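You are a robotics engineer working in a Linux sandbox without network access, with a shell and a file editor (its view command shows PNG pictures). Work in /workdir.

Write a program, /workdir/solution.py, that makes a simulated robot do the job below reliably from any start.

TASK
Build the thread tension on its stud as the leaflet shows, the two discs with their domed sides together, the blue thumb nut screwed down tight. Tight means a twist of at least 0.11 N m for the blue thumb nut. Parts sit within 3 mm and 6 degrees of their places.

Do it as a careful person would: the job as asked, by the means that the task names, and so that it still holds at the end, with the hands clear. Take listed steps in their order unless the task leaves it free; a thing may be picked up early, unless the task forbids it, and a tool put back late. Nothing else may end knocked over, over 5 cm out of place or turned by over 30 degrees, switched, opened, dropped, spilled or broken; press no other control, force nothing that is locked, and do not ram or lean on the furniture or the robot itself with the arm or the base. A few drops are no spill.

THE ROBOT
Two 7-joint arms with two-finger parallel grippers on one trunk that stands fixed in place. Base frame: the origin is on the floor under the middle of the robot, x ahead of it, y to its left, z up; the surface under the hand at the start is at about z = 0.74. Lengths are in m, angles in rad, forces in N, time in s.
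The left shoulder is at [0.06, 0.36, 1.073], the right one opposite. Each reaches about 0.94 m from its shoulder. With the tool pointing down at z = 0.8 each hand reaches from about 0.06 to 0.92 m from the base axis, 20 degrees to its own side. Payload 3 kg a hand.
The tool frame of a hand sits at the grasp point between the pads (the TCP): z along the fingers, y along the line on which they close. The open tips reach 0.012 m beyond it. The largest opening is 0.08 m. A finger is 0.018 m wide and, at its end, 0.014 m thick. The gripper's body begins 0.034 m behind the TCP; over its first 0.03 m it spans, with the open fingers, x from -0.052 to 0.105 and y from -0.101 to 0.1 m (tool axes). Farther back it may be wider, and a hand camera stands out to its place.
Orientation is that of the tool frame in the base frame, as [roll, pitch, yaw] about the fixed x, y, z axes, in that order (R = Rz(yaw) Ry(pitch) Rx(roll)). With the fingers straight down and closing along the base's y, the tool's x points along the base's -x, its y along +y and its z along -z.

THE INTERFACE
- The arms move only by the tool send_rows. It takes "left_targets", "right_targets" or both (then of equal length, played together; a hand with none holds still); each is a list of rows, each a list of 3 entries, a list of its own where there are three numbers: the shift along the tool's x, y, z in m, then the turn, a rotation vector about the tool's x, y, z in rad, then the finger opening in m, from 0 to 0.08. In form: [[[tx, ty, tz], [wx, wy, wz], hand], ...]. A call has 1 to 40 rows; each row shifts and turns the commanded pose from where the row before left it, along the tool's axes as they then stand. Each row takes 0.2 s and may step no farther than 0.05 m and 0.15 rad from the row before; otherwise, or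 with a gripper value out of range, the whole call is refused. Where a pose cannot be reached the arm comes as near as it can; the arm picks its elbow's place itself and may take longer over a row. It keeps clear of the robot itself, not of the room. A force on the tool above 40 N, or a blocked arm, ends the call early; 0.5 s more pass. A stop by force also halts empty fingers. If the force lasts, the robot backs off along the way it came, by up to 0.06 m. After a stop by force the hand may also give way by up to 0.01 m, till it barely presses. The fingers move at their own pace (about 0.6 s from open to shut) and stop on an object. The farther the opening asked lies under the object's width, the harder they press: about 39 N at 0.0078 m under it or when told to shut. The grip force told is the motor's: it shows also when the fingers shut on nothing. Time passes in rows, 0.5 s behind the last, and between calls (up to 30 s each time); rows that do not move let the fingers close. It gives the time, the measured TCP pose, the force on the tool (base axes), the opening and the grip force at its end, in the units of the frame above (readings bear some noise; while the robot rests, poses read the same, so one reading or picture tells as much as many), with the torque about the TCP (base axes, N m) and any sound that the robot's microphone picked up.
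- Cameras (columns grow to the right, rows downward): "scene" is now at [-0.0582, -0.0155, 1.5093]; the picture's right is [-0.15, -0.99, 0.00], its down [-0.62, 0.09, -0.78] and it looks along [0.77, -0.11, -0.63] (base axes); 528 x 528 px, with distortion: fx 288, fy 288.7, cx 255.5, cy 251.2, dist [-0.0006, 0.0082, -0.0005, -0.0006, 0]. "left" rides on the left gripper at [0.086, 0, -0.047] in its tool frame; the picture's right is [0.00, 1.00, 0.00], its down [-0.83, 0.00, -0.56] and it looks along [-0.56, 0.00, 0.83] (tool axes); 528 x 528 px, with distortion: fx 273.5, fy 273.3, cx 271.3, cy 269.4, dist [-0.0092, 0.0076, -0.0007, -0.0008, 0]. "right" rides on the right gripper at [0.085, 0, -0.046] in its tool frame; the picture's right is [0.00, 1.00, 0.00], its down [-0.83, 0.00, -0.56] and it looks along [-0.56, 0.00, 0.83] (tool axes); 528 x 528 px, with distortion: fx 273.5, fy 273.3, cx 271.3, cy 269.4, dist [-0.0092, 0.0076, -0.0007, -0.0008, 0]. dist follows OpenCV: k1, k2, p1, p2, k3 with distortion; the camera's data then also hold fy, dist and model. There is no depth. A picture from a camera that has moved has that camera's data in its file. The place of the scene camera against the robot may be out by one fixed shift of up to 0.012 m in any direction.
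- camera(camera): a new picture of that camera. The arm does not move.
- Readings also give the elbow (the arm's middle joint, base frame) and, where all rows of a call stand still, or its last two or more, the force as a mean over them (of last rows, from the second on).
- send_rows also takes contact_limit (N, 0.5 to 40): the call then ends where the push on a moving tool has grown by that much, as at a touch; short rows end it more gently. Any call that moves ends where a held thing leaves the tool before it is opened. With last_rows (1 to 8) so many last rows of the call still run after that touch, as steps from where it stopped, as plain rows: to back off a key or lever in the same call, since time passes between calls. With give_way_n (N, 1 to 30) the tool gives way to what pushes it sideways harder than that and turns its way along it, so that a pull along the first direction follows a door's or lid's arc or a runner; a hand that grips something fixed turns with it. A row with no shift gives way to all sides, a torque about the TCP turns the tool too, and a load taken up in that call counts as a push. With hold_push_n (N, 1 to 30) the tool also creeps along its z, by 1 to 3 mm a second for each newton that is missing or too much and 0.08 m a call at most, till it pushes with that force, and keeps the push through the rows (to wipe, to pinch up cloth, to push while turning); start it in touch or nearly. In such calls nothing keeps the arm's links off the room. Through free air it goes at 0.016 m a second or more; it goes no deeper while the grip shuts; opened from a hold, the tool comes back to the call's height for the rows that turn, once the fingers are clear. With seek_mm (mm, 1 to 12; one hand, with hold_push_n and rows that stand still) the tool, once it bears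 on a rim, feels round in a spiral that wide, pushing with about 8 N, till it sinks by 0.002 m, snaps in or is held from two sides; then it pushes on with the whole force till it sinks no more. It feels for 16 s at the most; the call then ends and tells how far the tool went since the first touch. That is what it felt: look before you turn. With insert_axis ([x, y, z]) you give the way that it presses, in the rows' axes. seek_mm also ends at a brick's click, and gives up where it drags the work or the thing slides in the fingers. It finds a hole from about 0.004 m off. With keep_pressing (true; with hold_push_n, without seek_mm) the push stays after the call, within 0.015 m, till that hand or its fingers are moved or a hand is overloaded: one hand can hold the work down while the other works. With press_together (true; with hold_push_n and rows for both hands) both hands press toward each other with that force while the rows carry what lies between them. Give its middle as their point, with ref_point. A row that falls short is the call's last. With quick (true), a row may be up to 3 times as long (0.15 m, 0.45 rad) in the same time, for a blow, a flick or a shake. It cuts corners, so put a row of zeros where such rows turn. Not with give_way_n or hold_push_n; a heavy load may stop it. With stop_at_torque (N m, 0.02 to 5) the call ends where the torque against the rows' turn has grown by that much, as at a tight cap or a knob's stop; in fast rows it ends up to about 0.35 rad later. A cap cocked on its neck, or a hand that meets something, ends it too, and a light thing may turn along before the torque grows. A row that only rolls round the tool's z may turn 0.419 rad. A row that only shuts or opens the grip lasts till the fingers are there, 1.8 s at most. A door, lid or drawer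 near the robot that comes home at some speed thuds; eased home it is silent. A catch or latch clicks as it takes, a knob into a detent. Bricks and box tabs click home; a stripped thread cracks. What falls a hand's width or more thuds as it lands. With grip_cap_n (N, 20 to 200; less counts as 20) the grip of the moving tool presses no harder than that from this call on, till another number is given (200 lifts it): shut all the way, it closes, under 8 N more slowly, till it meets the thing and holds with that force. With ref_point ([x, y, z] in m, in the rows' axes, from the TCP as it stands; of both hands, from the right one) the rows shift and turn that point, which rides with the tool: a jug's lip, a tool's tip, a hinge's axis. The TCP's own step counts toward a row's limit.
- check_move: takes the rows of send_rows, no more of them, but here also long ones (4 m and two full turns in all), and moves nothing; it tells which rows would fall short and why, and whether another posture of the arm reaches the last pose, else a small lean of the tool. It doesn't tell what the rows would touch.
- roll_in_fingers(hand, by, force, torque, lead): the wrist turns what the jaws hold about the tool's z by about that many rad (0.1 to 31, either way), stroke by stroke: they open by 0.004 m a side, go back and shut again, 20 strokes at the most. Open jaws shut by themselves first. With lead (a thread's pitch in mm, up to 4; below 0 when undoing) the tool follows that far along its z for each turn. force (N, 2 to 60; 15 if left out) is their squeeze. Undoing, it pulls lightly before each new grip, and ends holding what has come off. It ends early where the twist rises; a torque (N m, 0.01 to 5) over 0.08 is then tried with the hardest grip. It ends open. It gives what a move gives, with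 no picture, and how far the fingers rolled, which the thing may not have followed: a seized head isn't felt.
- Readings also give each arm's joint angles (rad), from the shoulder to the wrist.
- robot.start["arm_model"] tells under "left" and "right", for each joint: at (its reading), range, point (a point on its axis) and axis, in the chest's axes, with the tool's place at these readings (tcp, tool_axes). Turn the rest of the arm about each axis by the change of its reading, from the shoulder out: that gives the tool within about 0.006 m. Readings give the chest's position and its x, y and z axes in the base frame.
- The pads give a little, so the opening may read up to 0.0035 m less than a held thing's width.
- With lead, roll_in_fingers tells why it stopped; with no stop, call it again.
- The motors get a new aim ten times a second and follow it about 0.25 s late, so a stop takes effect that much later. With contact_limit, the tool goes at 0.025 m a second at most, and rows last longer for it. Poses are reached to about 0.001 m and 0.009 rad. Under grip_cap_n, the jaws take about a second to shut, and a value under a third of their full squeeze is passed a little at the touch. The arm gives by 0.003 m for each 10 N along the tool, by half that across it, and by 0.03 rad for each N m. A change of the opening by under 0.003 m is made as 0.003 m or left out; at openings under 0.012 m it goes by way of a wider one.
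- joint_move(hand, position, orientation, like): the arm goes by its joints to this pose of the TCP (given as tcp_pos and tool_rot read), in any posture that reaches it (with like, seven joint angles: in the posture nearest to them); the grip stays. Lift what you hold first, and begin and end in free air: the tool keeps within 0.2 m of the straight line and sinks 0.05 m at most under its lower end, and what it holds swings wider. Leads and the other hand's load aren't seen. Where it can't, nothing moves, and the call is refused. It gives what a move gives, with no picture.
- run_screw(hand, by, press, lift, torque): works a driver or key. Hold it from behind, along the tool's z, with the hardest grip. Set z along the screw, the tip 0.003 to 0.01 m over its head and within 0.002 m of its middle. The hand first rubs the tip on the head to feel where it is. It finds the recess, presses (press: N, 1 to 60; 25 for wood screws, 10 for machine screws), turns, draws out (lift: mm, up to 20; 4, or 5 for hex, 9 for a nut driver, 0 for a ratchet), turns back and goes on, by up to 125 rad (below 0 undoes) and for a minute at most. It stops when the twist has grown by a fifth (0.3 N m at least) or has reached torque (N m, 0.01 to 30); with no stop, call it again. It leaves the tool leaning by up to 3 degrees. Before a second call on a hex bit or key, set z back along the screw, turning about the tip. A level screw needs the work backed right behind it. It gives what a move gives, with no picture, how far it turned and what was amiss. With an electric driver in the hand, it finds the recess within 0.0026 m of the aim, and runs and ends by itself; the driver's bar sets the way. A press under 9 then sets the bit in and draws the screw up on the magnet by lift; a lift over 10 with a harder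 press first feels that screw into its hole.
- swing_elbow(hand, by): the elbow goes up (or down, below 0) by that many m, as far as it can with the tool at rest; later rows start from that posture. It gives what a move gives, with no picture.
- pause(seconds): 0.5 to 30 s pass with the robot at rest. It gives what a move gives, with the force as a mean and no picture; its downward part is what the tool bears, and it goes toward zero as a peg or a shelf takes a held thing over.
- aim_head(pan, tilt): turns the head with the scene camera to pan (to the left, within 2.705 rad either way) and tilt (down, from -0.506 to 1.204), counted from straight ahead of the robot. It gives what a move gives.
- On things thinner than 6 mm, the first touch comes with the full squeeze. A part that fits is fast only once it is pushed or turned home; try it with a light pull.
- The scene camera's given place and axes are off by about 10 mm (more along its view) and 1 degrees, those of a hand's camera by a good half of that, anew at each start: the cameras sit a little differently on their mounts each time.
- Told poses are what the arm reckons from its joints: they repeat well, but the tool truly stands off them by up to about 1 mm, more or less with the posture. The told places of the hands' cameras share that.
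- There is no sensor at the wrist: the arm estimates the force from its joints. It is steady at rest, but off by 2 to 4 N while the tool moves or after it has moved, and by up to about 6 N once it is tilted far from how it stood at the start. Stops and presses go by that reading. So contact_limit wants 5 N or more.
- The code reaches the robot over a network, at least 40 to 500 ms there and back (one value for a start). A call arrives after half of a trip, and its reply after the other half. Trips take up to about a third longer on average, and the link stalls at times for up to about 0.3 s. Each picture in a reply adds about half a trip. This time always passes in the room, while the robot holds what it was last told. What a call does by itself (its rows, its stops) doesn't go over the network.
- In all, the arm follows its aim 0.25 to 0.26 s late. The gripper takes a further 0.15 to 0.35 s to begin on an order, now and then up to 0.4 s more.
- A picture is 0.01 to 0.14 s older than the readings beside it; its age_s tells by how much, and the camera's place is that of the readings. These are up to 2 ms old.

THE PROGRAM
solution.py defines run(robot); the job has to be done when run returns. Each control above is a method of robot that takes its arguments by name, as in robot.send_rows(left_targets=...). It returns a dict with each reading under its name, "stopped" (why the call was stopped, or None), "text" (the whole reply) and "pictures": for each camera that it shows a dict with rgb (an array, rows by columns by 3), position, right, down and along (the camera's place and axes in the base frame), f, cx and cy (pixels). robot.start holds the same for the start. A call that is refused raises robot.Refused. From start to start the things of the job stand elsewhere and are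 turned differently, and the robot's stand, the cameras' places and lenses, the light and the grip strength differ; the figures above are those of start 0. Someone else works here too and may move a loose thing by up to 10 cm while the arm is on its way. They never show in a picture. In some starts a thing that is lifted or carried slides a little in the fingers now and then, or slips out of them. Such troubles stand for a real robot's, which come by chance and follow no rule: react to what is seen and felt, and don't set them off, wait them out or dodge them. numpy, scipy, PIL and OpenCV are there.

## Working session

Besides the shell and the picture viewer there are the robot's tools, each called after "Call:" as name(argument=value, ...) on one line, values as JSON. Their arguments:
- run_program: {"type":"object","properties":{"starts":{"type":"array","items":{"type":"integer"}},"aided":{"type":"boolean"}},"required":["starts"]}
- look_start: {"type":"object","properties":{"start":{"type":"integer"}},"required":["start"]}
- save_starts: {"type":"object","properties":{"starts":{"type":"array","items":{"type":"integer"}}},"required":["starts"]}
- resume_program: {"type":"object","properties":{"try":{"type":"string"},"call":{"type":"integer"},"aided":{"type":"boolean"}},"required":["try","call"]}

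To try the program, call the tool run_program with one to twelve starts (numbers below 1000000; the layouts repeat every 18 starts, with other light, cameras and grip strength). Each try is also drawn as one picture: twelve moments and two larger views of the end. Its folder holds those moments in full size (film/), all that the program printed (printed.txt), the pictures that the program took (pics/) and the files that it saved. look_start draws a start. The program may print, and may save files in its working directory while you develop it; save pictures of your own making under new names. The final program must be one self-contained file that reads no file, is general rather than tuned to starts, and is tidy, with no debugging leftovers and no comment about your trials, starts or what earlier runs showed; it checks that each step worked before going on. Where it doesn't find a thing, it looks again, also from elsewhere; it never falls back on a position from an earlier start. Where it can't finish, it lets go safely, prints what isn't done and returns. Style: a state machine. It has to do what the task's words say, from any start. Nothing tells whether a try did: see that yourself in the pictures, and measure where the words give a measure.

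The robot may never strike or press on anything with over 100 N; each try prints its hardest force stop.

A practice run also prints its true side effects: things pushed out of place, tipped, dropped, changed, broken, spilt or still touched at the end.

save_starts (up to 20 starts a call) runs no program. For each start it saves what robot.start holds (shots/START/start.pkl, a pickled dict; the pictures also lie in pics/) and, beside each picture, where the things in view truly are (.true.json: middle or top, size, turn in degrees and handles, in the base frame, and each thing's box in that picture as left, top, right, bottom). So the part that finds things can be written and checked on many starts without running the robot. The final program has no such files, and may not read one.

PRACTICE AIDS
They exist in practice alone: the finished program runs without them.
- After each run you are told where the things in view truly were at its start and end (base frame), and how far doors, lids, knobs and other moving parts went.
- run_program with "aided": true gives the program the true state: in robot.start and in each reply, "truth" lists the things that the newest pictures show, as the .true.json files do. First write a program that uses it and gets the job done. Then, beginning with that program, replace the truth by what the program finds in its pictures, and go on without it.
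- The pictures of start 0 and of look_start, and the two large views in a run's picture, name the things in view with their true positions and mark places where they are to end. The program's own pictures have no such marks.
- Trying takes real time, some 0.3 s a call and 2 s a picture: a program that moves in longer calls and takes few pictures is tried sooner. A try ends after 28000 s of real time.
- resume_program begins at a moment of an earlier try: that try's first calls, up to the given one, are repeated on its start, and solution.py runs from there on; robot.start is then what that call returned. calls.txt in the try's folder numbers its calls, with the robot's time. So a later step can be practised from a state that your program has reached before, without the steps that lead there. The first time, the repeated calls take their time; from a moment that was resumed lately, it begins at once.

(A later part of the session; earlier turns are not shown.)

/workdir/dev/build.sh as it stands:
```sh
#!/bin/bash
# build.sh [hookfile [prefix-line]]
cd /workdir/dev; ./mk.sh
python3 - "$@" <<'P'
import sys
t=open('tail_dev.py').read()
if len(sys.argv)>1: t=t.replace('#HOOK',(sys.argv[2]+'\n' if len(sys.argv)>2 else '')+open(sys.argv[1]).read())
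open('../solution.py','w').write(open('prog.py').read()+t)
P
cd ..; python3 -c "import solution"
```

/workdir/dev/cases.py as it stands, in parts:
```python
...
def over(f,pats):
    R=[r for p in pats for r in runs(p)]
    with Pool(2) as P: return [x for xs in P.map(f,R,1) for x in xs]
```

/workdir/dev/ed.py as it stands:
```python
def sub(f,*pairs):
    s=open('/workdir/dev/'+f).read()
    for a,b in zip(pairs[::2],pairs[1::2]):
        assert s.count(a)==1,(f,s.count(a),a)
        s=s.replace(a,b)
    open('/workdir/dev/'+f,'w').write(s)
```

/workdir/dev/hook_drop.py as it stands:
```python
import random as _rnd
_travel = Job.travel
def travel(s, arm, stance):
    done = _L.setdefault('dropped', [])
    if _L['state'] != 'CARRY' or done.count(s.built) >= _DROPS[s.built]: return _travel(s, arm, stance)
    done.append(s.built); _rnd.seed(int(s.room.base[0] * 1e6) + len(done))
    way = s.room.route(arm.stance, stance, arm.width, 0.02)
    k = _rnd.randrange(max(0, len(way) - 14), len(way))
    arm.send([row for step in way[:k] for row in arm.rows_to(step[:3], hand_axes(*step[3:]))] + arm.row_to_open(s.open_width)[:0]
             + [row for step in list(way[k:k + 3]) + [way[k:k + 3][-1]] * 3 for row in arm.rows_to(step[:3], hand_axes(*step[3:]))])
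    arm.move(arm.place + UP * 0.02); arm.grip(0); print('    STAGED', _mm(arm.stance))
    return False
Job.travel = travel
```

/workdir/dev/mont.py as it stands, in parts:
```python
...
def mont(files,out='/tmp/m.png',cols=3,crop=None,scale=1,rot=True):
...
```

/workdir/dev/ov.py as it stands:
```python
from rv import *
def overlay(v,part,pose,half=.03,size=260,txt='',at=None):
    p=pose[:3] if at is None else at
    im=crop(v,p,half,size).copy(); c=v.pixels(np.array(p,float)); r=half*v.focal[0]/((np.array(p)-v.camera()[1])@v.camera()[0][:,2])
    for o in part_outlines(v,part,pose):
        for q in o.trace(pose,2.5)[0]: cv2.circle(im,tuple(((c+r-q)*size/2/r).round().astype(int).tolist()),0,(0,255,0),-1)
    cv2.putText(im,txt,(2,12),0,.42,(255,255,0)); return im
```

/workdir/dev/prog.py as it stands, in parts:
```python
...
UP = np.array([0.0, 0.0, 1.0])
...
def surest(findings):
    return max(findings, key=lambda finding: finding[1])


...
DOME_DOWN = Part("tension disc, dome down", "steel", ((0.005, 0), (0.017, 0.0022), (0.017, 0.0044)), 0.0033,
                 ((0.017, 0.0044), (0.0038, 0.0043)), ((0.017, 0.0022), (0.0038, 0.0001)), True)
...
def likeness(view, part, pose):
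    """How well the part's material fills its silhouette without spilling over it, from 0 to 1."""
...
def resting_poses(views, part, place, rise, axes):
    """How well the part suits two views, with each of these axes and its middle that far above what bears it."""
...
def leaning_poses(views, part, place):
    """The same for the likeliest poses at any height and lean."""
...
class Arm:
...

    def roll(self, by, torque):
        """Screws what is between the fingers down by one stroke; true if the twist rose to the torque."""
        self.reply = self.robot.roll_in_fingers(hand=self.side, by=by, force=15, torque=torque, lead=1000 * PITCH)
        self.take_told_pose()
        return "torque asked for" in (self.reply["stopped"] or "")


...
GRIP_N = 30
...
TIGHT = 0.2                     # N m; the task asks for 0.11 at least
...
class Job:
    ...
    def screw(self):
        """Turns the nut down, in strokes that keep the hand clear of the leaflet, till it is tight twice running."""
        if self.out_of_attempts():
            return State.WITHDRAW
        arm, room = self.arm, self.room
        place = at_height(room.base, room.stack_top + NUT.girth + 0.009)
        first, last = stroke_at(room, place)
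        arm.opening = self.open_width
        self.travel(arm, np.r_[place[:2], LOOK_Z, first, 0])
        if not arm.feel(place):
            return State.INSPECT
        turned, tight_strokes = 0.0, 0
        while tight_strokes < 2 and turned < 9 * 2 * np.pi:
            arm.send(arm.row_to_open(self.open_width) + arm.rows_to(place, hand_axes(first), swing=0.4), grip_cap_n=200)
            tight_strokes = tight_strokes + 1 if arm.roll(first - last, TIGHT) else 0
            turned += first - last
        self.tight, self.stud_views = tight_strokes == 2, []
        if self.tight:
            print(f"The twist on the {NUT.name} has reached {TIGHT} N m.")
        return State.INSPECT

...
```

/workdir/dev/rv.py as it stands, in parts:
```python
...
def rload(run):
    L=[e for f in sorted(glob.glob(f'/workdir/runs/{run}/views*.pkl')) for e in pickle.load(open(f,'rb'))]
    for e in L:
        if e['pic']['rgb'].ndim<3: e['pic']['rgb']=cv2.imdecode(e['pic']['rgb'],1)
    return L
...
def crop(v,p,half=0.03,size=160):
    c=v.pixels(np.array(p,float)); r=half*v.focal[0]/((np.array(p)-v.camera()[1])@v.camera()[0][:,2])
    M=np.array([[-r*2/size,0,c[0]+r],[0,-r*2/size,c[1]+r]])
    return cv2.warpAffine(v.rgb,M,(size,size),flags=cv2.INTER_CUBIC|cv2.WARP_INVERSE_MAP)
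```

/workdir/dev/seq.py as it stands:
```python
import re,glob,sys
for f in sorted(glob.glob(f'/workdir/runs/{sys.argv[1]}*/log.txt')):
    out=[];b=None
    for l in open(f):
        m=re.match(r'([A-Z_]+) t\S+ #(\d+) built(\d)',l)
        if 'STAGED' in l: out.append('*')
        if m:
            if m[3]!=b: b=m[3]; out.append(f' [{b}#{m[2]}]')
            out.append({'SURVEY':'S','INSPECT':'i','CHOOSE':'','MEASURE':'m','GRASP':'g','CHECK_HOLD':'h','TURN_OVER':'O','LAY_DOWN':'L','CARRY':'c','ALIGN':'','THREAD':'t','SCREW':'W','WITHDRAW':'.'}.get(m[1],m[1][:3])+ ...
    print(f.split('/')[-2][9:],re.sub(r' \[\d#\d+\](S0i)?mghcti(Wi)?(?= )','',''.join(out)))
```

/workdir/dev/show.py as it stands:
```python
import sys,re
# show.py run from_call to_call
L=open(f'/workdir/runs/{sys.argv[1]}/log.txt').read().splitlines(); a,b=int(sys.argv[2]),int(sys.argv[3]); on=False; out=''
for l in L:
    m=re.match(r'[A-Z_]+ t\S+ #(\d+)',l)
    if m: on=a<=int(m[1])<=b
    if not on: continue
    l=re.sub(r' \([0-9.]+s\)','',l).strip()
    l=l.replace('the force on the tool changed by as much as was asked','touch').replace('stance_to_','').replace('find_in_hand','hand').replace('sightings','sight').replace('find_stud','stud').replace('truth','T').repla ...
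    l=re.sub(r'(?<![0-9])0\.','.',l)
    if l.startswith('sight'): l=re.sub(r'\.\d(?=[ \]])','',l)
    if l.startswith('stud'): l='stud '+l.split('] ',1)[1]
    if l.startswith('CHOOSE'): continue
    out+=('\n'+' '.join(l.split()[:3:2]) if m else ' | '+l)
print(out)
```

```bash
cd /workdir; python3 dev/seq.py 038; python3 dev/show.py 038_start101 185 261 | sed -E 's/\| view[0-9]+ #[0-9]+ [a-z]+ \[[^]]*\] w[.0-9]* T/ T/g; s/\| sight[^|]*//g' | cut -c1-900; cd dev; export OMP_NUM_THREADS=1; cat > /tmp/a.py <<'E'
import sys; sys.path.insert(0,'/workdir/dev')
from cases import *
def one(r):
    L=rload(r); e=L[-1]; T={t['name'][:4]:t for t in e['truth']}
    if 'cone' not in T or 'blue' not in T or T['blue']['centre'][2]<.82: return []
    others=np.mean([t['centre'][:2] for t in e['truth'] if t['name'][:4] in('blue','tens','bras','blac','red ')],0)
    return [(round(np.linalg.norm(np.array(T['cone']['centre'][:2])-others)*1e3,1),T['cone']['tilt'],max(min(t['tilt'],180-t['tilt']) for t in e['truth'] if t['name'][:4] in('blue','tens','bras','blac','red ')),r)]
if __name__=='__main__':
    R=sorted(over(one,['018_*','019_*','024_*','026_*','03[1-8]_*'])); print(len(R),[float(r[0]) for r in R]); print(R[-5:],max(r[1] for r in R),max(r[2] for r in R))
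E
python3 /tmp/a.py
```

```text
100  [0#0]S0imghL20mgmS38imghcti [1#72]mmghcti [2#101]mghL113S115imghO135L150mghcti [7#304].
101  [1#30]mmghcti [2#59]mghctti [6#159]mghctiWiWi [7#260].
102  [2#50]mghL62mghcti [7#224].
103  [0#0]S0imghctti [7#208].
104  [1#31]mmghcti [5#117]mghcS129imghcti [7#232].
105  [1#28]mmghcti [6#150]mghcS163imghctiWi [7#241].
106  [1#28]mmghcti [5#116]mghctti [7#208].
107  [1#28]mghL39mghcti [4#112]mghL123mghcti [7#233].
108  [7#205].
109  [0#0]S0imghL21mghcti [1#49]mmghcti [2#73]mghL85mghcti [3#108]mghctti [7#249].
110  [7#207].
111  [1#28]mmghcS44immghcti [7#227].

INSPECT #240  T[([.626,-.072,.822],0)] | stud [626.9 -71.7 826.3] .96 | locate [626.7 -71.9 822.7 0 0 1.00] .93
SCREW #242 | stroke_at .95 -.95 | #250 t628.1 STOP the twist at the wrist rose to the torque asked for |  z=[.6263,-.0722,.8324] w=.0359 | #256 t671.8 STOP the twist at the wrist rose to the torque asked for |  z=[.6266,-.0716,.8321] w=.0359 | #258 t684.0 STOP the twist at the wrist rose to the torque asked for |  z=[.6263,-.0719,.8324] w=.0359 | The twist on the blue thumb nut has reached .2 N m.
INSPECT #258  T[([.626,-.072,.822],0)] | stud [626.9 -72.1 826.3] .96 | locate [626.7 -72.1 822.8 0 0 1.00] .95 | The blue thumb nut is in place.
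WITHDRAW #260
54 [0.0, 0.0, 0.0, 0.0, 0.0, 0.2, 0.2, 0.2, 0.2, 0.2, 0.2, 0.2, 0.2, 0.3, 0.3, 0.4, 0.5, 0.5, 0.5, 0.5, 0.7, 0.8, 0.8, 0.8, 0.9, 1.0, 1.0, 1.0, 1.0, 1.0, 1.0, 1.0, 1.1, 1.1, 1.2, 1.2, 1.2, 1.2, 1.2, 1.3, 1.3, 1.3, 1.3, 1.3, 1.3, 1.4, 1.4, 1.4, 1.5, 1.6, 1.6, 1.7, 1.8, 2.0]
[(np.float64(1.6), 0, 0, '031_start81'), (np.float64(1.6), 0, 0, '031_start86'), (np.float64(1.7), 0, 0, '019_start61'), (np.float64(1.8), 0, 0, '031_start91'), (np.float64(2.0), 0, 0, '038_start102')] 0 0
```

```bash
cd /workdir; python3 dev/show.py 038_start101 170 239 | sed -E 's/\| view[0-9]+ #[0-9]+ [a-z]+ \[[^]]*\] w[.0-9]* T/ T/g; s/\| sight[^|]*//g; s/the twist at the wrist//g' | cut -c1-2400; for r in runs/03[18]_*; do echo -n "${r:5} "; awk '/^SCREW/{printf "%s ", $3} /stroke_at/{printf "(%s %s) ", $2,$3} /twist at|STOP.*(slip|roll|twist)/{printf "%s%s ", $1, ($0 ~ /torque asked/ ? "T" : "?")}' $r/log.txt; echo; done
```

```text
CARRY #170 | place [626.2 -72.2 830.5 0 -.02]
ALIGN #171  T[([.627,-.072,.843],0)] | hand [-.7 .1 5.8 .02 0 -1.00] .98 | stud [627.0 -72.1 826.1] .87
ALIGN #173  T[([.627,-.072,.837],0)] | hand [-.7 .1 5.9 .02 0 -1.00] .96 | stud [626.7 -71.8 825.9] .93
THREAD #174 | #175 t232.8 STOP stopped in row 4 (right hand): touch |  z=[.6259,-.0719,.8344] w=.023
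INSPECT #176  T[([.626,-.072,.828],0)] | stud [627.0 -71.7 826.2] .98 | locate [632.3 -72.7 823.1 0 0 1.00] .18 | locate [627.8 -71.8 827.3 0 0 1.00] .73
SCREW #178 | stroke_at .95 -.95 | #228 t481.0 STOP  rose to the torque asked for |  z=[.6268,-.072,.8325] w=.0361 | #238 t548.9 STOP  rose to the torque asked for |  z=[.6264,-.0718,.8333] w=.0359
031_start80 #197 (0.95 -0.95) #239T #241T 
031_start81 #209 (0.95 -0.95) #251T #253T 
031_start82 #196 (0.95 -0.95) #238T #240T 
031_start83 #162 (0.95 -0.95) #206T #208T 
031_start84 #182 (0.95 -0.95) #224T #226T 
031_start85 #201 (0.95 -0.95) #245T #247T 
031_start86 #174 (0.95 -0.95) #216T #218T 
031_start87 #162 (0.95 -0.95) #204T #206T 
031_start88 #151 (0.95 -0.95) #193T #195T 
031_start89 #195 (0.95 -0.95) #237T #239T 
031_start90 #171 (0.95 -0.95) #213T #215T 
031_start91 #194 (0.95 -0.95) #236T #238T 
038_start100 #258 (0.95 -0.95) #300T #302T 
038_start101 #178 (0.95 -0.95) #228T #238T #242 (0.95 -0.95) #250T #256T #258T 
038_start102 #178 (0.95 -0.95) #220T #222T 
038_start103 #160 (0.95 -0.95) #204T #206T 
038_start104 #186 (0.95 -0.95) #228T #230T 
038_start105 #195 (0.95 -0.95) #237T #239T 
038_start106 #162 (0.95 -0.95) #204T #206T 
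038_start107 #187 (0.95 -0.95) #229T #231T 
038_start108 #159 (0.95 -0.95) #201T #203T 
038_start109 #203 (0.95 -0.95) #245T #247T 
038_start110 #161 (0.95 -0.95) #203T #205T 
038_start111 #181 (0.95 -0.95) #223T #225T 
```

```bash
cd /workdir; sed -n 214,240p runs/038_start101/calls.txt | tr '\n' ';'; cat > solution.py <<'E'
import numpy as np
def run(robot):
    from scipy.spatial.transform import Rotation as R
    r = robot.start
    for force in (15, 15, 15, 25, 25, 25, 35, 35):
        A = R.from_euler('xyz', r['right_tool_rot']).as_matrix()
        W = R.from_euler('z', 0.95).as_matrix() @ np.diag([-1., 1, -1])
        w = R.from_matrix(A.T @ W).as_rotvec(); d = A.T @ (np.array([0.6268, -0.0719, 0.8327]) - r['right_tcp_pos'])
        rows = [[d.tolist(), [0, 0, 0], 0.0348]] + [[[0, 0, 0], (w / 14).tolist(), 0.0348]] * 14
        robot.send_rows(right_targets=rows)
        r = robot.roll_in_fingers(hand='right', by=1.9, force=force, torque=0.2, lead=1)
        print(force, r['time'], r['stopped'], '|', ' '.join(l for l in r['text'].splitlines() if not l.startswith(('left_', 'right_', 'chest', 'time', 'head')))[:330])
E
```

```text
--
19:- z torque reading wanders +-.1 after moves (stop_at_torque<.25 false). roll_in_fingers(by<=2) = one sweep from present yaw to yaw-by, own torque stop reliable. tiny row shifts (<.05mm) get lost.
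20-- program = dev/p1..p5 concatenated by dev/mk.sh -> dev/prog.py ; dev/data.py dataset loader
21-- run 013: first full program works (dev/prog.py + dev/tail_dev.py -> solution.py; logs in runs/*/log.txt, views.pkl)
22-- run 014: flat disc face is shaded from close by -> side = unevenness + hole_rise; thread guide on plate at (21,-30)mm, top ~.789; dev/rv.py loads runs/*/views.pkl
```

Call:
resume_program(try="038_start101", call=220, aided=true)

```text
start 101: the program ran to its end; ended at 578 s after 16 calls; force stops 0; side effects: none; picture: runs/039_start101/film.png
truly, at the start (base frame, m): red felt washer middle [0.579, -0.275, 0.764], turned -93.0 degrees; tension disc middle [0.504, 0.116, 0.764], turned -63.0 degrees; tension disc middle [0.575, -0.341, 0.764], turned -93.0 degrees; brass release washer middle [0.564, -0.002, 0.764], turned -63.0 degrees; cone spring middle [0.474, 0.174, 0.771], turned -63.0 degrees; black stop washer middle [0.582, -0.209, 0.764], turned -93.0 degrees; blue thumb nut middle [0.534, 0.057, 0.768], turned -63.0 degrees; short peg board middle [0.579, -0.275, 0.753], turned -93.0 degrees; long peg board middle [0.519, 0.086, 0.753], turned -63.0 degrees; leaflet middle [0.814, -0.037, 0.873], turned -103.0 degrees
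truly, at the end (base frame, m): red felt washer middle [0.626, -0.072, 0.78], turned -114.0 degrees; tension disc middle [0.627, -0.072, 0.784], turned -63.0 degrees; tension disc middle [0.626, -0.072, 0.789], turned -107.0 degrees; brass release washer middle [0.626, -0.072, 0.793], turned -42.0 degrees; cone spring middle [0.626, -0.072, 0.804], turned -63.0 degrees; black stop washer middle [0.626, -0.072, 0.814], turned -93.0 degrees; blue thumb nut middle [0.626, -0.072, 0.822], turned -84.0 degrees; leaflet middle [0.814, -0.037, 0.873], turned -103.0 degrees; long peg board middle [0.519, 0.086, 0.753], turned -63.0 degrees; short peg board middle [0.579, -0.275, 0.753], turned -93.0 degrees
15 450.2 the twist at the wrist rose to the torque asked for | fingers rolled: 0.297 strokes: 2 stopped: the twist at the wrist rose to the torque asked for
15 467.2 the twist at the wrist rose to the torque asked for | fingers rolled: 0.367 strokes: 2 stopped: the twist at the wrist rose to the torque asked for
15 487.9 None | fingers rolled: 1.902 strokes: 3
25 515.2 the twist at the wrist rose to the torque asked for | fingers rolled: 1.065 strokes: 4 stopped: the twist at the wrist rose to the torque asked for
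25 531.0 the twist at the wrist rose to the torque asked for | fingers rolled: 0.017 strokes: 2 stopped: the twist at the wrist rose to the torque asked for
25 546.7 the twist at the wrist rose to the torque asked for | fingers rolled: 0.017 strokes: 2 stopped: the twist at the wrist rose to the torque asked for
35 562.4 the twist at the wrist rose to the torque asked for | fingers rolled: 0.017 strokes: 2 stopped: the twist at the wrist rose to the torque asked for
35 577.5 the twist at the wrist rose to the torque asked for | fingers rolled: 0.035 strokes: 2 stopped: the twist at the wrist rose to the torque asked for
```

```bash
cd /workdir/dev; python3 - <<'E'
from ed import sub
sub('p3_arm.py','def roll(self, by, torque):','def roll(self, by, force, torque):','by=by, force=15,','by=by, force=force,')
sub('p5_job.py','arm.roll(first - last, TIGHT)','arm.roll(first - last, GRIP_N, TIGHT)')
E
./build.sh hook_drop.py '_DROPS=[1,1,1,1,1,1,1]'; awk 'length>120' prog.py; cp prog.py prog_040.py
```

```text
(no output)
```

Call:
run_program(starts=[112,113,114,115,116,117,118,119], aided=true)

```text
start 112: the program ran to its end; ended at 1346 s after 623 calls; force stops 0; side effects: none; picture: runs/040_start112/film.png
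truly, at the start (base frame, m): red felt washer middle [0.603, -0.196, 0.764], turned -90.0 degrees; tension disc middle [0.66, 0.201, 0.764], turned -122.0 degrees; tension disc middle [0.603, -0.262, 0.764], turned -90.0 degrees; brass release washer middle [0.59, 0.09, 0.764], turned -122.0 degrees; cone spring middle [0.696, 0.257, 0.771], turned -122.0 degrees; black stop washer middle [0.602, -0.13, 0.764], turned -90.0 degrees; blue thumb nut middle [0.625, 0.146, 0.768], turned -122.0 degrees; long peg board middle [0.643, 0.173, 0.753], turned -122.0 degrees; short peg board middle [0.603, -0.196, 0.753], turned -90.0 degrees; leaflet middle [0.886, -0.177, 0.873], turned -94.0 degrees
truly, at the end (base frame, m): red felt washer middle [0.702, -0.081, 0.78], turned -48.0 degrees; tension disc middle [0.702, -0.082, 0.784], turned -137.0 degrees; tension disc middle [0.702, -0.082, 0.789], turned 59.0 degrees; brass release washer middle [0.702, -0.082, 0.793], turned -61.0 degrees; cone spring middle [0.702, -0.081, 0.804], turned -58.0 degrees; black stop washer middle [0.702, -0.082, 0.814], turned -15.0 degrees; blue thumb nut middle [0.702, -0.082, 0.822], turned 179.0 degrees; short peg board middle [0.603, -0.196, 0.753], turned -90.0 degrees
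The red felt washer has left the fingers; looking for it.
The tension disc, dome up has left the fingers; looking for it.
The tension disc, dome down has left the fingers; looking for it.
The brass release washer has left the fingers; looking for it.
The cone spring has left the fingers; looking for it.
The black stop washer has left the fingers; looking for it.
The blue thumb nut has left the fingers; looking for it.
The twist on the blue thumb nut has reached 0.2 N m. built 7 SURV8 MEAS40 GRAS32 LAY_6 TURN1 THRE7 SCRE1

start 113: the program ran to its end; ended at 908 s after 433 calls; force stops 12, the hardest at 68 N; side effects: none; picture: runs/040_start113/film.png
truly, at the start (base frame, m): red felt washer middle [0.564, -0.343, 0.764], turned -126.0 degrees; tension disc middle [0.591, 0.046, 0.764], turned -79.0 degrees; tension disc middle [0.525, -0.396, 0.764], turned -126.0 degrees; brass release washer middle [0.617, -0.084, 0.764], turned -79.0 degrees; cone spring middle [0.579, 0.111, 0.771], turned -79.0 degrees; black stop washer middle [0.603, -0.29, 0.764], turned -126.0 degrees; blue thumb nut middle [0.604, -0.019, 0.768], turned -79.0 degrees; long peg board middle [0.598, 0.013, 0.753], turned -79.0 degrees; short peg board middle [0.564, -0.343, 0.753], turned -126.0 degrees; leaflet middle [0.833, -0.315, 0.873], turned -107.0 degrees
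truly, at the end (base frame, m): tension disc middle [0.646, -0.189, 0.784], turned -179.0 degrees; tension disc middle [0.646, -0.189, 0.789], turned -151.0 degrees; brass release washer middle [0.646, -0.189, 0.793], turned 103.0 degrees; cone spring middle [0.647, -0.188, 0.804], turned 42.0 degrees; black stop washer middle [0.646, -0.188, 0.814], turned -51.0 degrees; blue thumb nut middle [0.646, -0.188, 0.822], turned -84.0 degrees; short peg board middle [0.564, -0.343, 0.753], turned -126.0 degrees
The red felt washer has left the fingers; looking for it.
The tension disc, dome up has left the fingers; looking for it.
The tension disc, dome down has left the fingers; looking for it.
The brass release washer has left the fingers; looking for it.
The cone spring has left the fingers; looking for it.
The black stop washer has left the fingers; looking for it.
The blue thumb nut has left the fingers; looking for it.
The twist on the blue thumb nut has reached 0.2 N m. built 7 SURV8 MEAS24 GRAS21 LAY_8 TURN0 THRE5 SCRE1

start 114: the program ran to its end; ended at 943 s after 488 calls; force stops 0; side effects: none; picture: runs/040_start114/film.png
truly, at the start (base frame, m): red felt washer middle [0.702, -0.216, 0.764], turned -60.0 degrees; tension disc middle [0.645, 0.311, 0.764], turned -80.0 degrees; tension disc middle [0.735, -0.273, 0.764], turned -60.0 degrees; brass release washer middle [0.669, 0.181, 0.764], turned -80.0 degrees; cone spring middle [0.633, 0.376, 0.771], turned -80.0 degrees; black stop washer middle [0.668, -0.159, 0.764], turned -60.0 degrees; blue thumb nut middle [0.657, 0.246, 0.768], turned -80.0 degrees; long peg board middle [0.651, 0.279, 0.753], turned -80.0 degrees; short peg board middle [0.702, -0.216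, 0.753], turned -60.0 degrees
truly, at the end (base frame, m): tension disc middle [0.693, 0.021, 0.784], turned -13.0 degrees; tension disc middle [0.692, 0.022, 0.789], turned -72.0 degrees; brass release washer middle [0.692, 0.022, 0.793], turned 15.0 degrees; cone spring middle [0.694, 0.023, 0.804], turned -167.0 degrees; long peg board middle [0.651, 0.279, 0.753], turned -80.0 degrees
The red felt washer has left the fingers; looking for it.
The tension disc, dome up has left the fingers; looking for it.
The tension disc, dome down has left the fingers; looking for it.
The brass release washer has left the fingers; looking for it.
The cone spring has left the fingers; looking for it.
The black stop washer has left the fingers; looking for it.
Cannot get the black stop washer into its place.
Not done: black stop washer; blue thumb nut built 5 SURV14 MEAS43 GRAS15 LAY_2 TURN0 THRE5 SCRE0

start 115: the program ran to its end; ended at 993 s after 511 calls; force stops 0; side effects: none; picture: runs/040_start115/film.png
truly, at the start (base frame, m): red felt washer middle [0.775, -0.127, 0.764], turned -92.0 degrees; tension disc middle [0.688, 0.252, 0.764], turned -114.0 degrees; tension disc middle [0.773, -0.193, 0.764], turned -92.0 degrees; brass release washer middle [0.635, 0.131, 0.764], turned -114.0 degrees; cone spring middle [0.714, 0.312, 0.771], turned -114.0 degrees; black stop washer middle [0.778, -0.061, 0.764], turned -92.0 degrees; blue thumb nut middle [0.661, 0.191, 0.768], turned -114.0 degrees; short peg board middle [0.775, -0.127, 0.753], turned -92.0 degrees; long peg board middle [0.675, 0.221, 0.753], turned -114.0 degrees
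truly, at the end (base frame, m): tension disc middle [0.702, 0.058, 0.784], turned 160.0 degrees; tension disc middle [0.702, 0.057, 0.789], turned -136.0 degrees; brass release washer middle [0.701, 0.058, 0.793], turned -71.0 degrees; cone spring middle [0.703, 0.057, 0.804], turned 166.0 degrees; black stop washer middle [0.702, 0.058, 0.814], turned 163.0 degrees; blue thumb nut middle [0.702, 0.058, 0.822], turned -91.0 degrees
The red felt washer has left the fingers; looking for it.
The tension disc, dome up has left the fingers; looking for it.
The tension disc, dome down has left the fingers; looking for it.
The brass release washer has left the fingers; looking for it.
The cone spring has left the fingers; looking for it.
The cone spring has left the fingers; looking for it.
The black stop washer has left the fingers; looking for it.
The blue thumb nut has left the fingers; looking for it.
The twist on the blue thumb nut has reached 0.2 N m. built 7 SURV9 MEAS21 GRAS18 LAY_4 TURN1 THRE12 SCRE1

start 116: the program ran to its end; ended at 1188 s after 535 calls; force stops 0; side effects: none; picture: runs/040_start116/film.png
truly, at the start (base frame, m): red felt washer middle [0.71, -0.009, 0.764], turned -60.0 degrees; tension disc middle [0.636, 0.397, 0.764], turned -55.0 degrees; tension disc middle [0.743, -0.066, 0.764], turned -60.0 degrees; brass release washer middle [0.711, 0.289, 0.764], turned -55.0 degrees; cone spring middle [0.599, 0.452, 0.771], turned -55.0 degrees; black stop washer middle [0.677, 0.048, 0.764], turned -60.0 degrees; blue thumb nut middle [0.674, 0.343, 0.768], turned -55.0 degrees; long peg board middle [0.655, 0.37, 0.753], turned -55.0 degrees; short peg board middle [0.71, -0.009, 0.753], turned -60.0 degrees
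truly, at the end (base frame, m): tension disc middle [0.75, 0.158, 0.789], turned -107.0 degrees; tension disc middle [0.75, 0.158, 0.784], turned 120.0 degrees; brass release washer middle [0.75, 0.158, 0.793], turned -26.0 degrees; cone spring middle [0.749, 0.159, 0.804], turned 112.0 degrees; black stop washer middle [0.75, 0.158, 0.814], turned 154.0 degrees; blue thumb nut middle [0.75, 0.158, 0.822], turned -54.0 degrees; long peg board middle [0.655, 0.37, 0.753], turned -55.0 degrees
The red felt washer has left the fingers; looking for it.
The tension disc, dome up has left the fingers; looking for it.
The tension disc, dome down has left the fingers; looking for it.
The brass release washer has left the fingers; looking for it.
The cone spring has left the fingers; looking for it.
The black stop washer has left the fingers; looking for it.
The blue thumb nut has left the fingers; looking for it.
The twist on the blue thumb nut has reached 0.2 N m. built 7 SURV12 MEAS29 GRAS19 LAY_4 TURN2 THRE7 SCRE1

start 117: the program ran to its end; ended at 783 s after 367 calls; force stops 0; side effects: none; picture: runs/040_start117/film.png
truly, at the start (base frame, m): red felt washer middle [0.695, -0.13, 0.764], turned -99.0 degrees; tension disc middle [0.652, 0.22, 0.764], turned -100.0 degrees; tension disc middle [0.684, -0.195, 0.764], turned -99.0 degrees; brass release washer middle [0.628, 0.09, 0.764], turned -100.0 degrees; cone spring middle [0.664, 0.285, 0.771], turned -100.0 degrees; black stop washer middle [0.705, -0.065, 0.764], turned -99.0 degrees; blue thumb nut middle [0.64, 0.155, 0.768], turned -100.0 degrees; short peg board middle [0.695, -0.13, 0.753], turned -99.0 degrees; long peg board middle [0.646, 0.187, 0.753], turned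 -100.0 degrees; leaflet middle [0.898, 0.181, 0.873], turned -77.0 degrees
truly, at the end (base frame, m): tension disc middle [0.725, 0.084, 0.784], turned -162.0 degrees; tension disc middle [0.725, 0.085, 0.789], turned -116.0 degrees; brass release washer middle [0.725, 0.085, 0.793], turned -109.0 degrees; cone spring middle [0.725, 0.086, 0.804], turned -101.0 degrees; black stop washer middle [0.726, 0.085, 0.814], turned 163.0 degrees; blue thumb nut middle [0.725, 0.085, 0.822], turned -114.0 degrees
The red felt washer has left the fingers; looking for it.
The tension disc, dome up has left the fingers; looking for it.
The tension disc, dome down has left the fingers; looking for it.
The brass release washer has left the fingers; looking for it.
The cone spring has left the fingers; looking for it.
The black stop washer has left the fingers; looking for it.
The blue thumb nut has left the fingers; looking for it.
The twist on the blue thumb nut has reached 0.2 N m. built 7 SURV8 MEAS17 GRAS15 LAY_2 TURN0 THRE4 SCRE1

start 118: the program ran to its end; ended at 1149 s after 545 calls; force stops 0; side effects: none; picture: runs/040_start118/film.png
truly, at the start (base frame, m): red felt washer middle [0.792, -0.057, 0.764], turned -99.0 degrees; tension disc middle [0.748, 0.444, 0.764], turned -76.0 degrees; tension disc middle [0.782, -0.123, 0.764], turned -99.0 degrees; brass release washer middle [0.779, 0.316, 0.764], turned -76.0 degrees; cone spring middle [0.732, 0.509, 0.771], turned -76.0 degrees; black stop washer middle [0.802, 0.008, 0.764], turned -99.0 degrees; blue thumb nut middle [0.764, 0.38, 0.768], turned -76.0 degrees; long peg board middle [0.756, 0.412, 0.753], turned -76.0 degrees
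truly, at the end (base frame, m): tension disc middle [0.798, 0.14, 0.784], turned -76.0 degrees; tension disc middle [0.798, 0.14, 0.789], turned 47.0 degrees; brass release washer middle [0.798, 0.14, 0.793], turned 16.0 degrees; cone spring middle [0.797, 0.139, 0.804], turned -141.0 degrees; black stop washer middle [0.798, 0.14, 0.814], turned 18.0 degrees; blue thumb nut middle [0.797, 0.14, 0.822], turned -164.0 degrees
The red felt washer has left the fingers; looking for it.
The tension disc, dome up has left the fingers; looking for it.
The tension disc, dome down has left the fingers; looking for it.
The tension disc, dome down has not come up with the hand.
The brass release washer has left the fingers; looking for it.
The cone spring has left the fingers; looking for it.
The cone spring has left the fingers; looking for it.
The black stop washer has left the fingers; looking for it.
The blue thumb nut has left the fingers; looking for it.
The twist on the blue thumb nut has reached 0.2 N m. built 7 SURV9 MEAS28 GRAS27 LAY_13 TURN1 THRE5 SCRE1

start 119: the program ran to its end; ended at 840 s after 396 calls; force stops 0; side effects: none; picture: runs/040_start119/film.png
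truly, at the start (base frame, m): red felt washer middle [0.579, -0.275, 0.764], turned -93.0 degrees; tension disc middle [0.504, 0.116, 0.764], turned -63.0 degrees; tension disc middle [0.576, -0.341, 0.764], turned -93.0 degrees; brass release washer middle [0.564, -0.002, 0.764], turned -63.0 degrees; cone spring middle [0.474, 0.175, 0.771], turned -63.0 degrees; black stop washer middle [0.582, -0.209, 0.764], turned -93.0 degrees; blue thumb nut middle [0.534, 0.057, 0.768], turned -63.0 degrees; short peg board middle [0.579, -0.275, 0.753], turned -93.0 degrees; leaflet middle [0.814, -0.037, 0.873], turned -103.0 degrees; long peg board middle [0.519, 0.086, 0.753], turned -63.0 degrees
truly, at the end (base frame, m): tension disc middle [0.626, -0.072, 0.784], turned -74.0 degrees; tension disc middle [0.626, -0.072, 0.789], turned -85.0 degrees; brass release washer middle [0.626, -0.072, 0.793], turned -140.0 degrees; cone spring middle [0.627, -0.073, 0.804], turned -102.0 degrees; black stop washer middle [0.627, -0.072, 0.814], turned -107.0 degrees; blue thumb nut middle [0.626, -0.072, 0.822], turned -82.0 degrees; short peg board middle [0.578, -0.268, 0.753], turned -92.0 degrees
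The red felt washer has left the fingers; looking for it.
The tension disc, dome up has left the fingers; looking for it.
The tension disc, dome down has left the fingers; looking for it.
The brass release washer has left the fingers; looking for it.
The cone spring has left the fingers; looking for it.
The black stop washer has left the fingers; looking for it.
The blue thumb nut has left the fingers; looking for it.
The twist on the blue thumb nut has reached 0.2 N m. built 7 SURV8 MEAS17 GRAS15 LAY_1 TURN1 THRE5 SCRE1
```

```bash
cd /workdir; python3 dev/seq.py 040; for r in runs/040_*; do echo -n "${r:5} "; awk '/^SCREW/{printf "%s ", $3} /stroke_at/{printf "(%s %s) ", $2,$3} /twist at/{printf "%s%s ", $1, ($0 ~ /torque asked/ ? "T" : "?")}' $r/log.txt; echo; done; awk '/^[A-Z_]+ t/{s=$1 " " $4} /passed its limit/{print s, $1, $6, $18, $(NF-3), $(NF-2), $(NF-1), $NF}' runs/040_start113/log.txt
```

```text
112  [0#0]S0imghc*S24imgmgmgmgmgmghL83mghcti [1#111]mmghc*S130immghcti [2#164]mghc*S179imgmgmRAKmgmgmRAKmgmgmRAKmghL271mghO285L300mghcti [3#323]mghc*S337imghL356mghcti [4#382]mghc*S397imghcL418mghcti [5#446]mghc*S461immmghL488mghcti [6#515]mghc*S529imgmmghctiWi [7#622].
113  [0#0]S0imghc*S24imgmghcti [1#63]mmghc*S81immghL105mgmghcti [2#137]mghc*S152i [3#161]mghc*S176imghcti [4#204]mghc*S218imgmgmgmgmghL268RECL271RECL274RECL277RECL280RECL283mghL296mghcti [5#317]mghc*S331immghcti [6#362]mghc*S377iWi [7#432].
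114  [0#0]S0imghc*S25imghcti [1#58]mghc*S74immghL100mghcti [2#124]mghc*S140imghcti [3#173]mghc*S189imghcti [4#217]mghc*S231imghL251mghcti [5#274]mghc*S289immmmS315immmS336imS349immmmS374immmmmS403immmmmmgmgRECimS457immS474imm.
115  [0#0]S0imghc*S24immmghL52mghcti [1#74]mghc*S88immghcti [2#124]mghc*S140imghcti [3#175]mghc*S190imghL209mghcti [4#236]mghc*S251imghL270S272imghcti [5#299]mghc*S315imghctttttti [6#385]mghc*S400imghO420L435mghctiWi [7#510].
116  [0#0]S0imghc*S24imghL43mghcti [1#65]mghc*S80immmmS107immmmS134imghO154L169mghcti [2#191]S191imS204imghO224L239mghc*S258imgmmghcti [3#302]mghc*S316imghcti [4#344]mghc*S358imghL377mghcti [5#398]mghc*S413imghcti [6#440]mghc*S455imghctiWi [7#534].
117  [0#0]S0imghL20mghc*S39imgmgmghcti [1#82]mmghc*S102immghcti [2#136]mghL148mghc*S166i [3#175]mghc*S190imghcti [4#224]mghc*S238i [5#247]mghc*S262imghcti [6#296]mghc*S311iWi [7#366].
118  [0#0]S0imghL20mghc*S39i [1#48]mghc*S62i [2#71]mghL83mghL97mghL110mghL123mghL136mghL149mghc*S167imgmmghmghO211L226mghcti [3#249]mghc*S264imghcti [4#293]mghc*S308imghL327mghL339mghL351S353imghL371mghL385mghcti [5#407]mghc*S422imghcti [6#450]mghc*S464imghctiWi [7#544].
119  [0#0]S0imghc*S24imghcti [1#57]mmghc*S76i [2#85]mghc*S100imghO120L135mghcti [3#164]mghc*S179imgmgmRAKmghcti [4#232]mghc*S246imghcti [5#279]mghc*S293imghcti [6#326]mghc*S340iWi [7#395].
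040_start112 #576 (0.95 -0.95) #618T #620T 
040_start113 #386 (0.95 -0.95) #428T #430T 
040_start114 
040_start115 #464 (0.95 -0.95) #506T #508T 
040_start116 #488 (0.95 -0.95) #530T #532T 
040_start117 #320 (0.95 -0.95) #362T #364T 
040_start118 #498 (0.95 -0.95) #540T #542T 
040_start119 #349 (0.95 -0.95) #391T #393T 
GRASP built1 #117 row at z=[0.5139, -0.2257, 0.7523] w=0.0369
GRASP built4 #268 row at z=[0.6262, -0.1382, 0.7633] w=0.0175
LAY_DOWN built4 #269 row at z=[0.6243, -0.1383, 0.7633] w=0.0175
RECOVER built4 #270 row at z=[0.6239, -0.1383, 0.7633] w=0.0175
LAY_DOWN built4 #272 row at z=[0.6224, -0.1382, 0.7634] w=0.0175
RECOVER built4 #273 row at z=[0.6221, -0.1382, 0.7636] w=0.0175
LAY_DOWN built4 #275 row at z=[0.6213, -0.1382, 0.7633] w=0.0175
RECOVER built4 #276 row at z=[0.6205, -0.1381, 0.7636] w=0.0175
LAY_DOWN built4 #278 row at z=[0.6183, -0.1381, 0.7639] w=0.0175
RECOVER built4 #279 row at z=[0.6173, -0.1381, 0.7638] w=0.0175
LAY_DOWN built4 #281 row at z=[0.6161, -0.138, 0.7636] w=0.0175
RECOVER built4 #282 row at z=[0.6133, -0.1387, 0.7658] w=0.0175
```

```bash
cd /workdir; S='s/\| view[0-9]+ #[0-9]+ [a-z]+ \[[^]]*\] w[.0-9]* T/ T/g; s/\| sight[^|]*//g; s/\(the readings are from after the stop\)//g; s/the force on the tool passed its//g'; python3 dev/show.py 040_start113 250 286 | sed -E "$S" | cut -c1-420; python3 dev/show.py 040_start114 285 350 | sed -E 's/ w\.0[0-9]* T/ T/g' | cut -c1-420;  python3 dev/show.py 040_start118 71 160 | sed -E "$S" | cut -c1-300
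```

```text
MEASURE #251  T[([.632,-.136,.749],104)] | measure [632.7 -136.3 749.0 .94 .25 -.25] .35
GRASP #255 | grasp [632.3 -138.8 756.7 1.44 0] | #257 t457.0 STOP stopped in row 5 (right hand): touch |  z=[.6318,-.1382,.7904] w=.0327
MEASURE #259  T[([.632,-.136,.749],104)] | measure [632.4 -136.3 749.2 .93 .33 -.13] .34
GRASP #263 | grasp [630.3 -139.1 756.7 -1.18 .21] | #265 t480.5 STOP stopped in row 13 (right hand): touch |  z=[.6301,-.139,.7588] w=.0327  T[([.632,-.136,.749],104)] | locate [632.5 -135.0 749.2 .93 .33 -.13] .39 | #268 t483.6 STOP stopped in row 5 (right hand):  limit at 50 N  |  z=[.6262,-.1382,.7633] w=.0175
CHECK_HOLD #268
LAY_DOWN #268 | place [510.0 -155.0 760.5 -.39 .42] | #269 t484.6 STOP stopped in row 2 (right hand):  limit at 68 N  |  z=[.6243,-.1383,.7633] w=.0175 | A move has failed: the right hand has stopped short
RECOVER #269 | #270 t485.6 STOP stopped in row 2 (right hand):  limit at 48 N  |  z=[.6239,-.1383,.7633] w=.0175
LAY_DOWN #271 | place [510.0 -155.0 760.5 -.39 .42] | #272 t488.1 STOP stopped in row 2 (right hand):  limit at 51 N  |  z=[.6224,-.1382,.7634] w=.0175 | A move has failed: the right hand has stopped short
RECOVER #272 | #273 t489.0 STOP stopped in row 2 (right hand):  limit at 55 N  |  z=[.6221,-.1382,.7636] w=.0175
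LAY_DOWN #274 | place [510.0 -155.0 760.5 -.39 .42] | #275 t490.8 STOP stopped in row 2 (right hand):  limit at 49 N  |  z=[.6213,-.1382,.7633] w=.0175 | A move has failed: the right hand has stopped short
RECOVER #275 | #276 t491.8 STOP stopped in row 2 (right hand):  limit at 62 N  |  z=[.6205,-.1381,.7636] w=.0175
LAY_DOWN #277 | place [510.0 -155.0 760.5 -.39 .42] | #278 t493.6 STOP stopped in row 2 (right hand):  limit at 57 N  |  z=[.6183,-.1381,.7639] w=.0175 | A move has failed: the right hand has stopped short
RECOVER #278 | #279 t494.6 STOP stopped in row 2 (right hand):  limit at 49 N  |  z=[.6173,-.1381,.7638] w=.0175
LAY_DOWN #280 | place [510.0 -155.0 760.5 -.39 .42] | #281 t496.4 STOP stopped in row 2 (right hand):  limit at 48 N  |  z=[.6161,-.138,.7636] w=.0175 | A move has failed: the right hand has stopped short
RECOVER #281 | #282 t497.4 STOP stopped in row 2 (right hand):  limit at 54 N  |  z=[.6133,-.1387,.7658] w=.0175
LAY_DOWN #283 | place [510.0 -155.0 760.5 -.39 .42]
MEASURE #286  T[([.503,-.153,.749],104)] | measure [502.6 -152.8 749.0 .48 .84 -.25] .66

CARRY #285 | place [692.0 21.6 825.8 0 -0] | STAGED [674.5 -105.2 838.5 0 -0]
ALIGN #288 | The black stop washer has left the fingers; looking for it.
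SURVEY #289 | view95 #292 right [549.5 -210.7 1079.4 0 -0] T[] | view96 #295 left [551.4 210.5 1080.4 0 -0] T[] | sight [652 28 764].22 [654 4 764].21 | sight
INSPECT #296 | view97 #298 right [692.3 22.8 859.0 0 0] T[] | stud [691.6 22.4 826.0] .93 | locate [686.4 25.1 814.6 0 0 1.00] .15 | sight | sight_by_shape [753 23 743].50 [752 25 743].48
MEASURE #298 | view98 #300 right [690.9 22.8 858.6 .01 -0] T[] | sight | view99 #302 right [691.8 22.5 857.3 -.79 0] T[] | sight | measure [736.9 23.2 764.0 0 0 1.00] .11
MEASURE #302 | view100 #305 left [752.6 23.7 858.0 -1.04 0] T[] | sight | view101 #307 left [753.1 23.0 857.6 1.17 -0] T[] | sight | measure [730.0 43.3 780.0 0 0 1.00] 0
MEASURE #307 | view102 #309 left [653.2 27.9 858.2 0 0] T[] | sight | view103 #311 left [653.0 28.6 857.9 1.05 -0] T[] | sight | measure [664.5 43.0 750.7 .76 .08 .65] .33
MEASURE #311 | view104 #313 left [653.5 4.1 858.5 0 0] T[] | sight | view105 #315 left [653.8 4.8 856.8 1.05 -0] T[] | sight | measure [662.2 -10.5 764.5 .60 .34 .73] .30
SURVEY #315 | view106 #318 left [460.9 338.8 1061.8 0 -0] T[([.327,.523,.75],90)] | view107 #321 right [459.6 -341.2 1061.1 0 0] T[([.327,.523,.75],90)] | sight | sight
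INSPECT #322 | view108 #324 left [690.8 22.5 858.6 -.79 0] T[] | stud [692.6 22.3 825.7] .95 | locate [693.1 18.9 814.4 0 0 1.00] .11 | sight | sight_by_shape [737 -17 748].40
MEASURE #324 | view109 #326 left [692.8 22.3 858.6 0 0] T[] | sight | view110 #328 left [692.1 21.9 858.0 -.78 0] T[] | sight | measure [725.6 22.6 780.0 0 0 1.00] .07
MEASURE #328 | view111 #330 left [737.0 -17.3 856.9 1.57 -0] T[([.327,.523,.75],90)] | sight | view112 #332 left [738.4 -17.3 858.4 -2.09 -0] T[] | sight [726 30 764].26 | measure [720.0 -3.3 744.1 -.66 .38 .65] .29
MEASURE #332 | view113 #334 left [725.6 30.7 857.6 -2.23 -0] T[] | sight [726 35 764].27 | view114 #336 left [727.0 35.7 858.7 -.92 -0] T[] | sight | measure [715.2 12.8 742.0 0 0 1.00] .17
SURVEY #336 | view115 #339 left [639.7 160.0 1049.0 .01 -0] T[] | view116 #342 right [640.1 -158.9 1050.0 0 -0] T[] | sight | sight
INSPECT #343 | view117 #345 left [693.0 21.1 858.4 .78 0] T[] | stud [692.8 21.4 826.3] .96 | locate [689.2 17.5 814.9 0 0 1.00] .16 | sight | sight_by_shape
MEASURE #345 | view118 #347 left [692.4 21.2 858.6 0 -0] T[] | sight | view119 #349 left [692.6 21.0 857.7 -.78 0] T[] | sight | measure [725.2 22.3 780.0 0 0 1.00] .06
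SURVEY #349 | view120 #352 left [421.7 160.6 1000.9 0 -0] T[] | view121 #355 right [420.5 -159.8 1000.1 0 -0] T[] | sight | sight [640 13 764].29 [642 -4 764].28

MEASURE #71  T[([.798,.14,.784],0),([.782,-.123,.764],180)] | hole_rise -1.8 | hole_rise -1.3 | measure [783.0 -123.4 764.2 0 0 1.00] .92
GRASP #76 | grasp [783.0 -123.4 771.3 0 0]  T[([.798,.14,.784],0),([.782,-.123,.764],180)] | locate [781.6 -122.4 765.5 0 0 1.00] .94
CHECK_HOLD #82  T[([.798,.14,.784],0),([.782,-.122,.793],180)] | hand [.1 -.1 5.8 0 0 -1.00] .93 | hole_rise -.1
LAY_DOWN #83 | place [682.5 55.0 752.8 0 0]
MEASURE #86  T[] | hole_rise -2.0 | hole_rise -2.0 | measure [684.4 54.7 744.2 -.27 -.03 .96] .63
GRASP #91 | grasp [682.3 54.7 753.3 0 .21]  T[] | locate [683.1 55.0 742.8 -.27 -.03 .96] .29
CHECK_HOLD #96  T[([.798,.14,.784],0),([.673,.055,.788],179)] | hand [.8 .1 11.3 -.20 .01 -.98] .81 | hole_rise .0
LAY_DOWN #97 | place [682.5 55.0 754.4 0 .21]
MEASURE #100  T[] | hole_rise -2.0 | hole_rise -2.0 | measure [685.3 54.5 745.4 -.25 .02 .97] .65
GRASP #104 | grasp [683.4 54.5 753.3 0 .21]  T[] | locate [677.5 55.2 745.0 -.25 .02 .97] .17
CHECK_HOLD #109  T[([.798,.14,.784],0),([.675,.055,.789],180)] | hand [.5 .0 11.8 -.20 0 -.98] .82 | hole_rise -.1
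LAY_DOWN #110 | place [682.5 55.0 754.4 0 .20]
MEASURE #113  T[([.798,.14,.784],0),([.685,.055,.742],180)] | hole_rise 1.8 | hole_rise -2.0 | measure [684.7 54.6 745.5 .24 .03 -.97] .61
GRASP #117 | grasp [683.0 54.6 753.3 0 .21]  T[([.798,.14,.784],0),([.685,.055,.742],180)] | locate [680.8 54.9 744.5 .24 .03 -.97] .22
CHECK_HOLD #122  T[([.798,.14,.784],0),([.675,.055,.788],180)] | hand [.9 .1 8.7 .21 0 .98] .69 | hole_rise -.1
LAY_DOWN #123 | place [682.5 55.0 754.4 0 .21]
MEASURE #126  T[([.798,.14,.784],0),([.684,.055,.742],180)] | hole_rise -2.0 | hole_rise -2.0 | measure [684.7 55.3 745.0 -.21 -.17 .96] .60
GRASP #130 | grasp [683.0 54.3 753.3 .52 .21]  T[([.798,.14,.784],0),([.684,.055,.742],180)] | locate [685.4 55.7 745.4 -.21 -.17 .96] .20
CHECK_HOLD #135  T[([.798,.14,.784],0),([.676,.05,.788],180)] | hand [2.3 .1 10.6 -.21 0 -.98] .84 | hole_rise -.1
LAY_DOWN #136 | place [682.5 55.0 754.4 0 .21]
MEASURE #139  T[([.798,.14,.784],0),([.684,.055,.742],180)] | hole_rise -1.0 | hole_rise -2.0 | measure [683.9 54.6 745.9 -.24 .01 .97] .63
GRASP #143 | grasp [682.2 54.6 753.3 0 .21]  T[([.798,.14,.784],0),([.684,.055,.742],180)] | locate [675.4 55.8 745.4 -.24 .01 .97] .17
CHECK_HOLD #148  T[([.798,.14,.784],0),([.674,.055,.788],179)] | hand [.9 .1 11.0 -.19 .02 -.98] .82 | hole_rise -.1
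LAY_DOWN #149 | place [682.5 55.0 754.3 0 .20]
MEASURE #152  T[] | hole_rise -1.3 | hole_rise -2.0 | measure [684.9 55.1 742.2 0 0 1.00] .63
GRASP #156 | grasp [684.9 55.1 751.7 0 0]  T[] | locate [683.5 54.8 742.5 0 0 1.00] .95
```

```bash
cd /workdir/dev; export OMP_NUM_THREADS=1; cat > /tmp/a.py <<'E'
import sys; sys.path.insert(0,'/workdir/dev')
from cases import *
ims=[]
L=rload('040_start118')
I=[i for i,e in enumerate(L) if e['state']=='MEASURE' and 86<e['n']<106]
for a,b in zip(I[::2],I[1::2]):
    vs=[V(L[a]),V(L[b])]; place=np.r_[.684,.055,.742]
    r=surest(resting_poses(vs,DOME_DOWN,place,.0022,(UP,-UP))); l=surest(leaning_poses(vs,DOME_DOWN,place)); print(r,l,[likeness(v,DOME_DOWN,r[0]) for v in vs])
    if a==I[0]: ims+=[overlay(v,DOME_DOWN,p,.03,260,at=place) for p in (r[0],l[0]) for v in vs]
L=rload('040_start114')
ims+=[crop(V(L[i]),[.327,.523,.75],.08,260) for i in (106,107)]
mont(ims,cols=6,rot=False)
E
python3 /tmp/a.py
```

```text
(array([0.684, 0.054, 0.742, 0.   , 0.   , 1.   ]), np.float64(0.6410271198066563)) (array([ 0.684,  0.055,  0.744, -0.259, -0.039,  0.965]), np.float64(0.7035761360782767)) [np.float32(1.0), np.float32(1.0)]
(array([0.685, 0.055, 0.742, 0.   , 0.   , 1.   ]), np.float64(0.5720021279145133)) (array([ 0.685,  0.055,  0.745, -0.257,  0.021,  0.966]), np.float64(0.7267940793388366)) [np.float32(0.9999753), np.float32(1.0)]
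```

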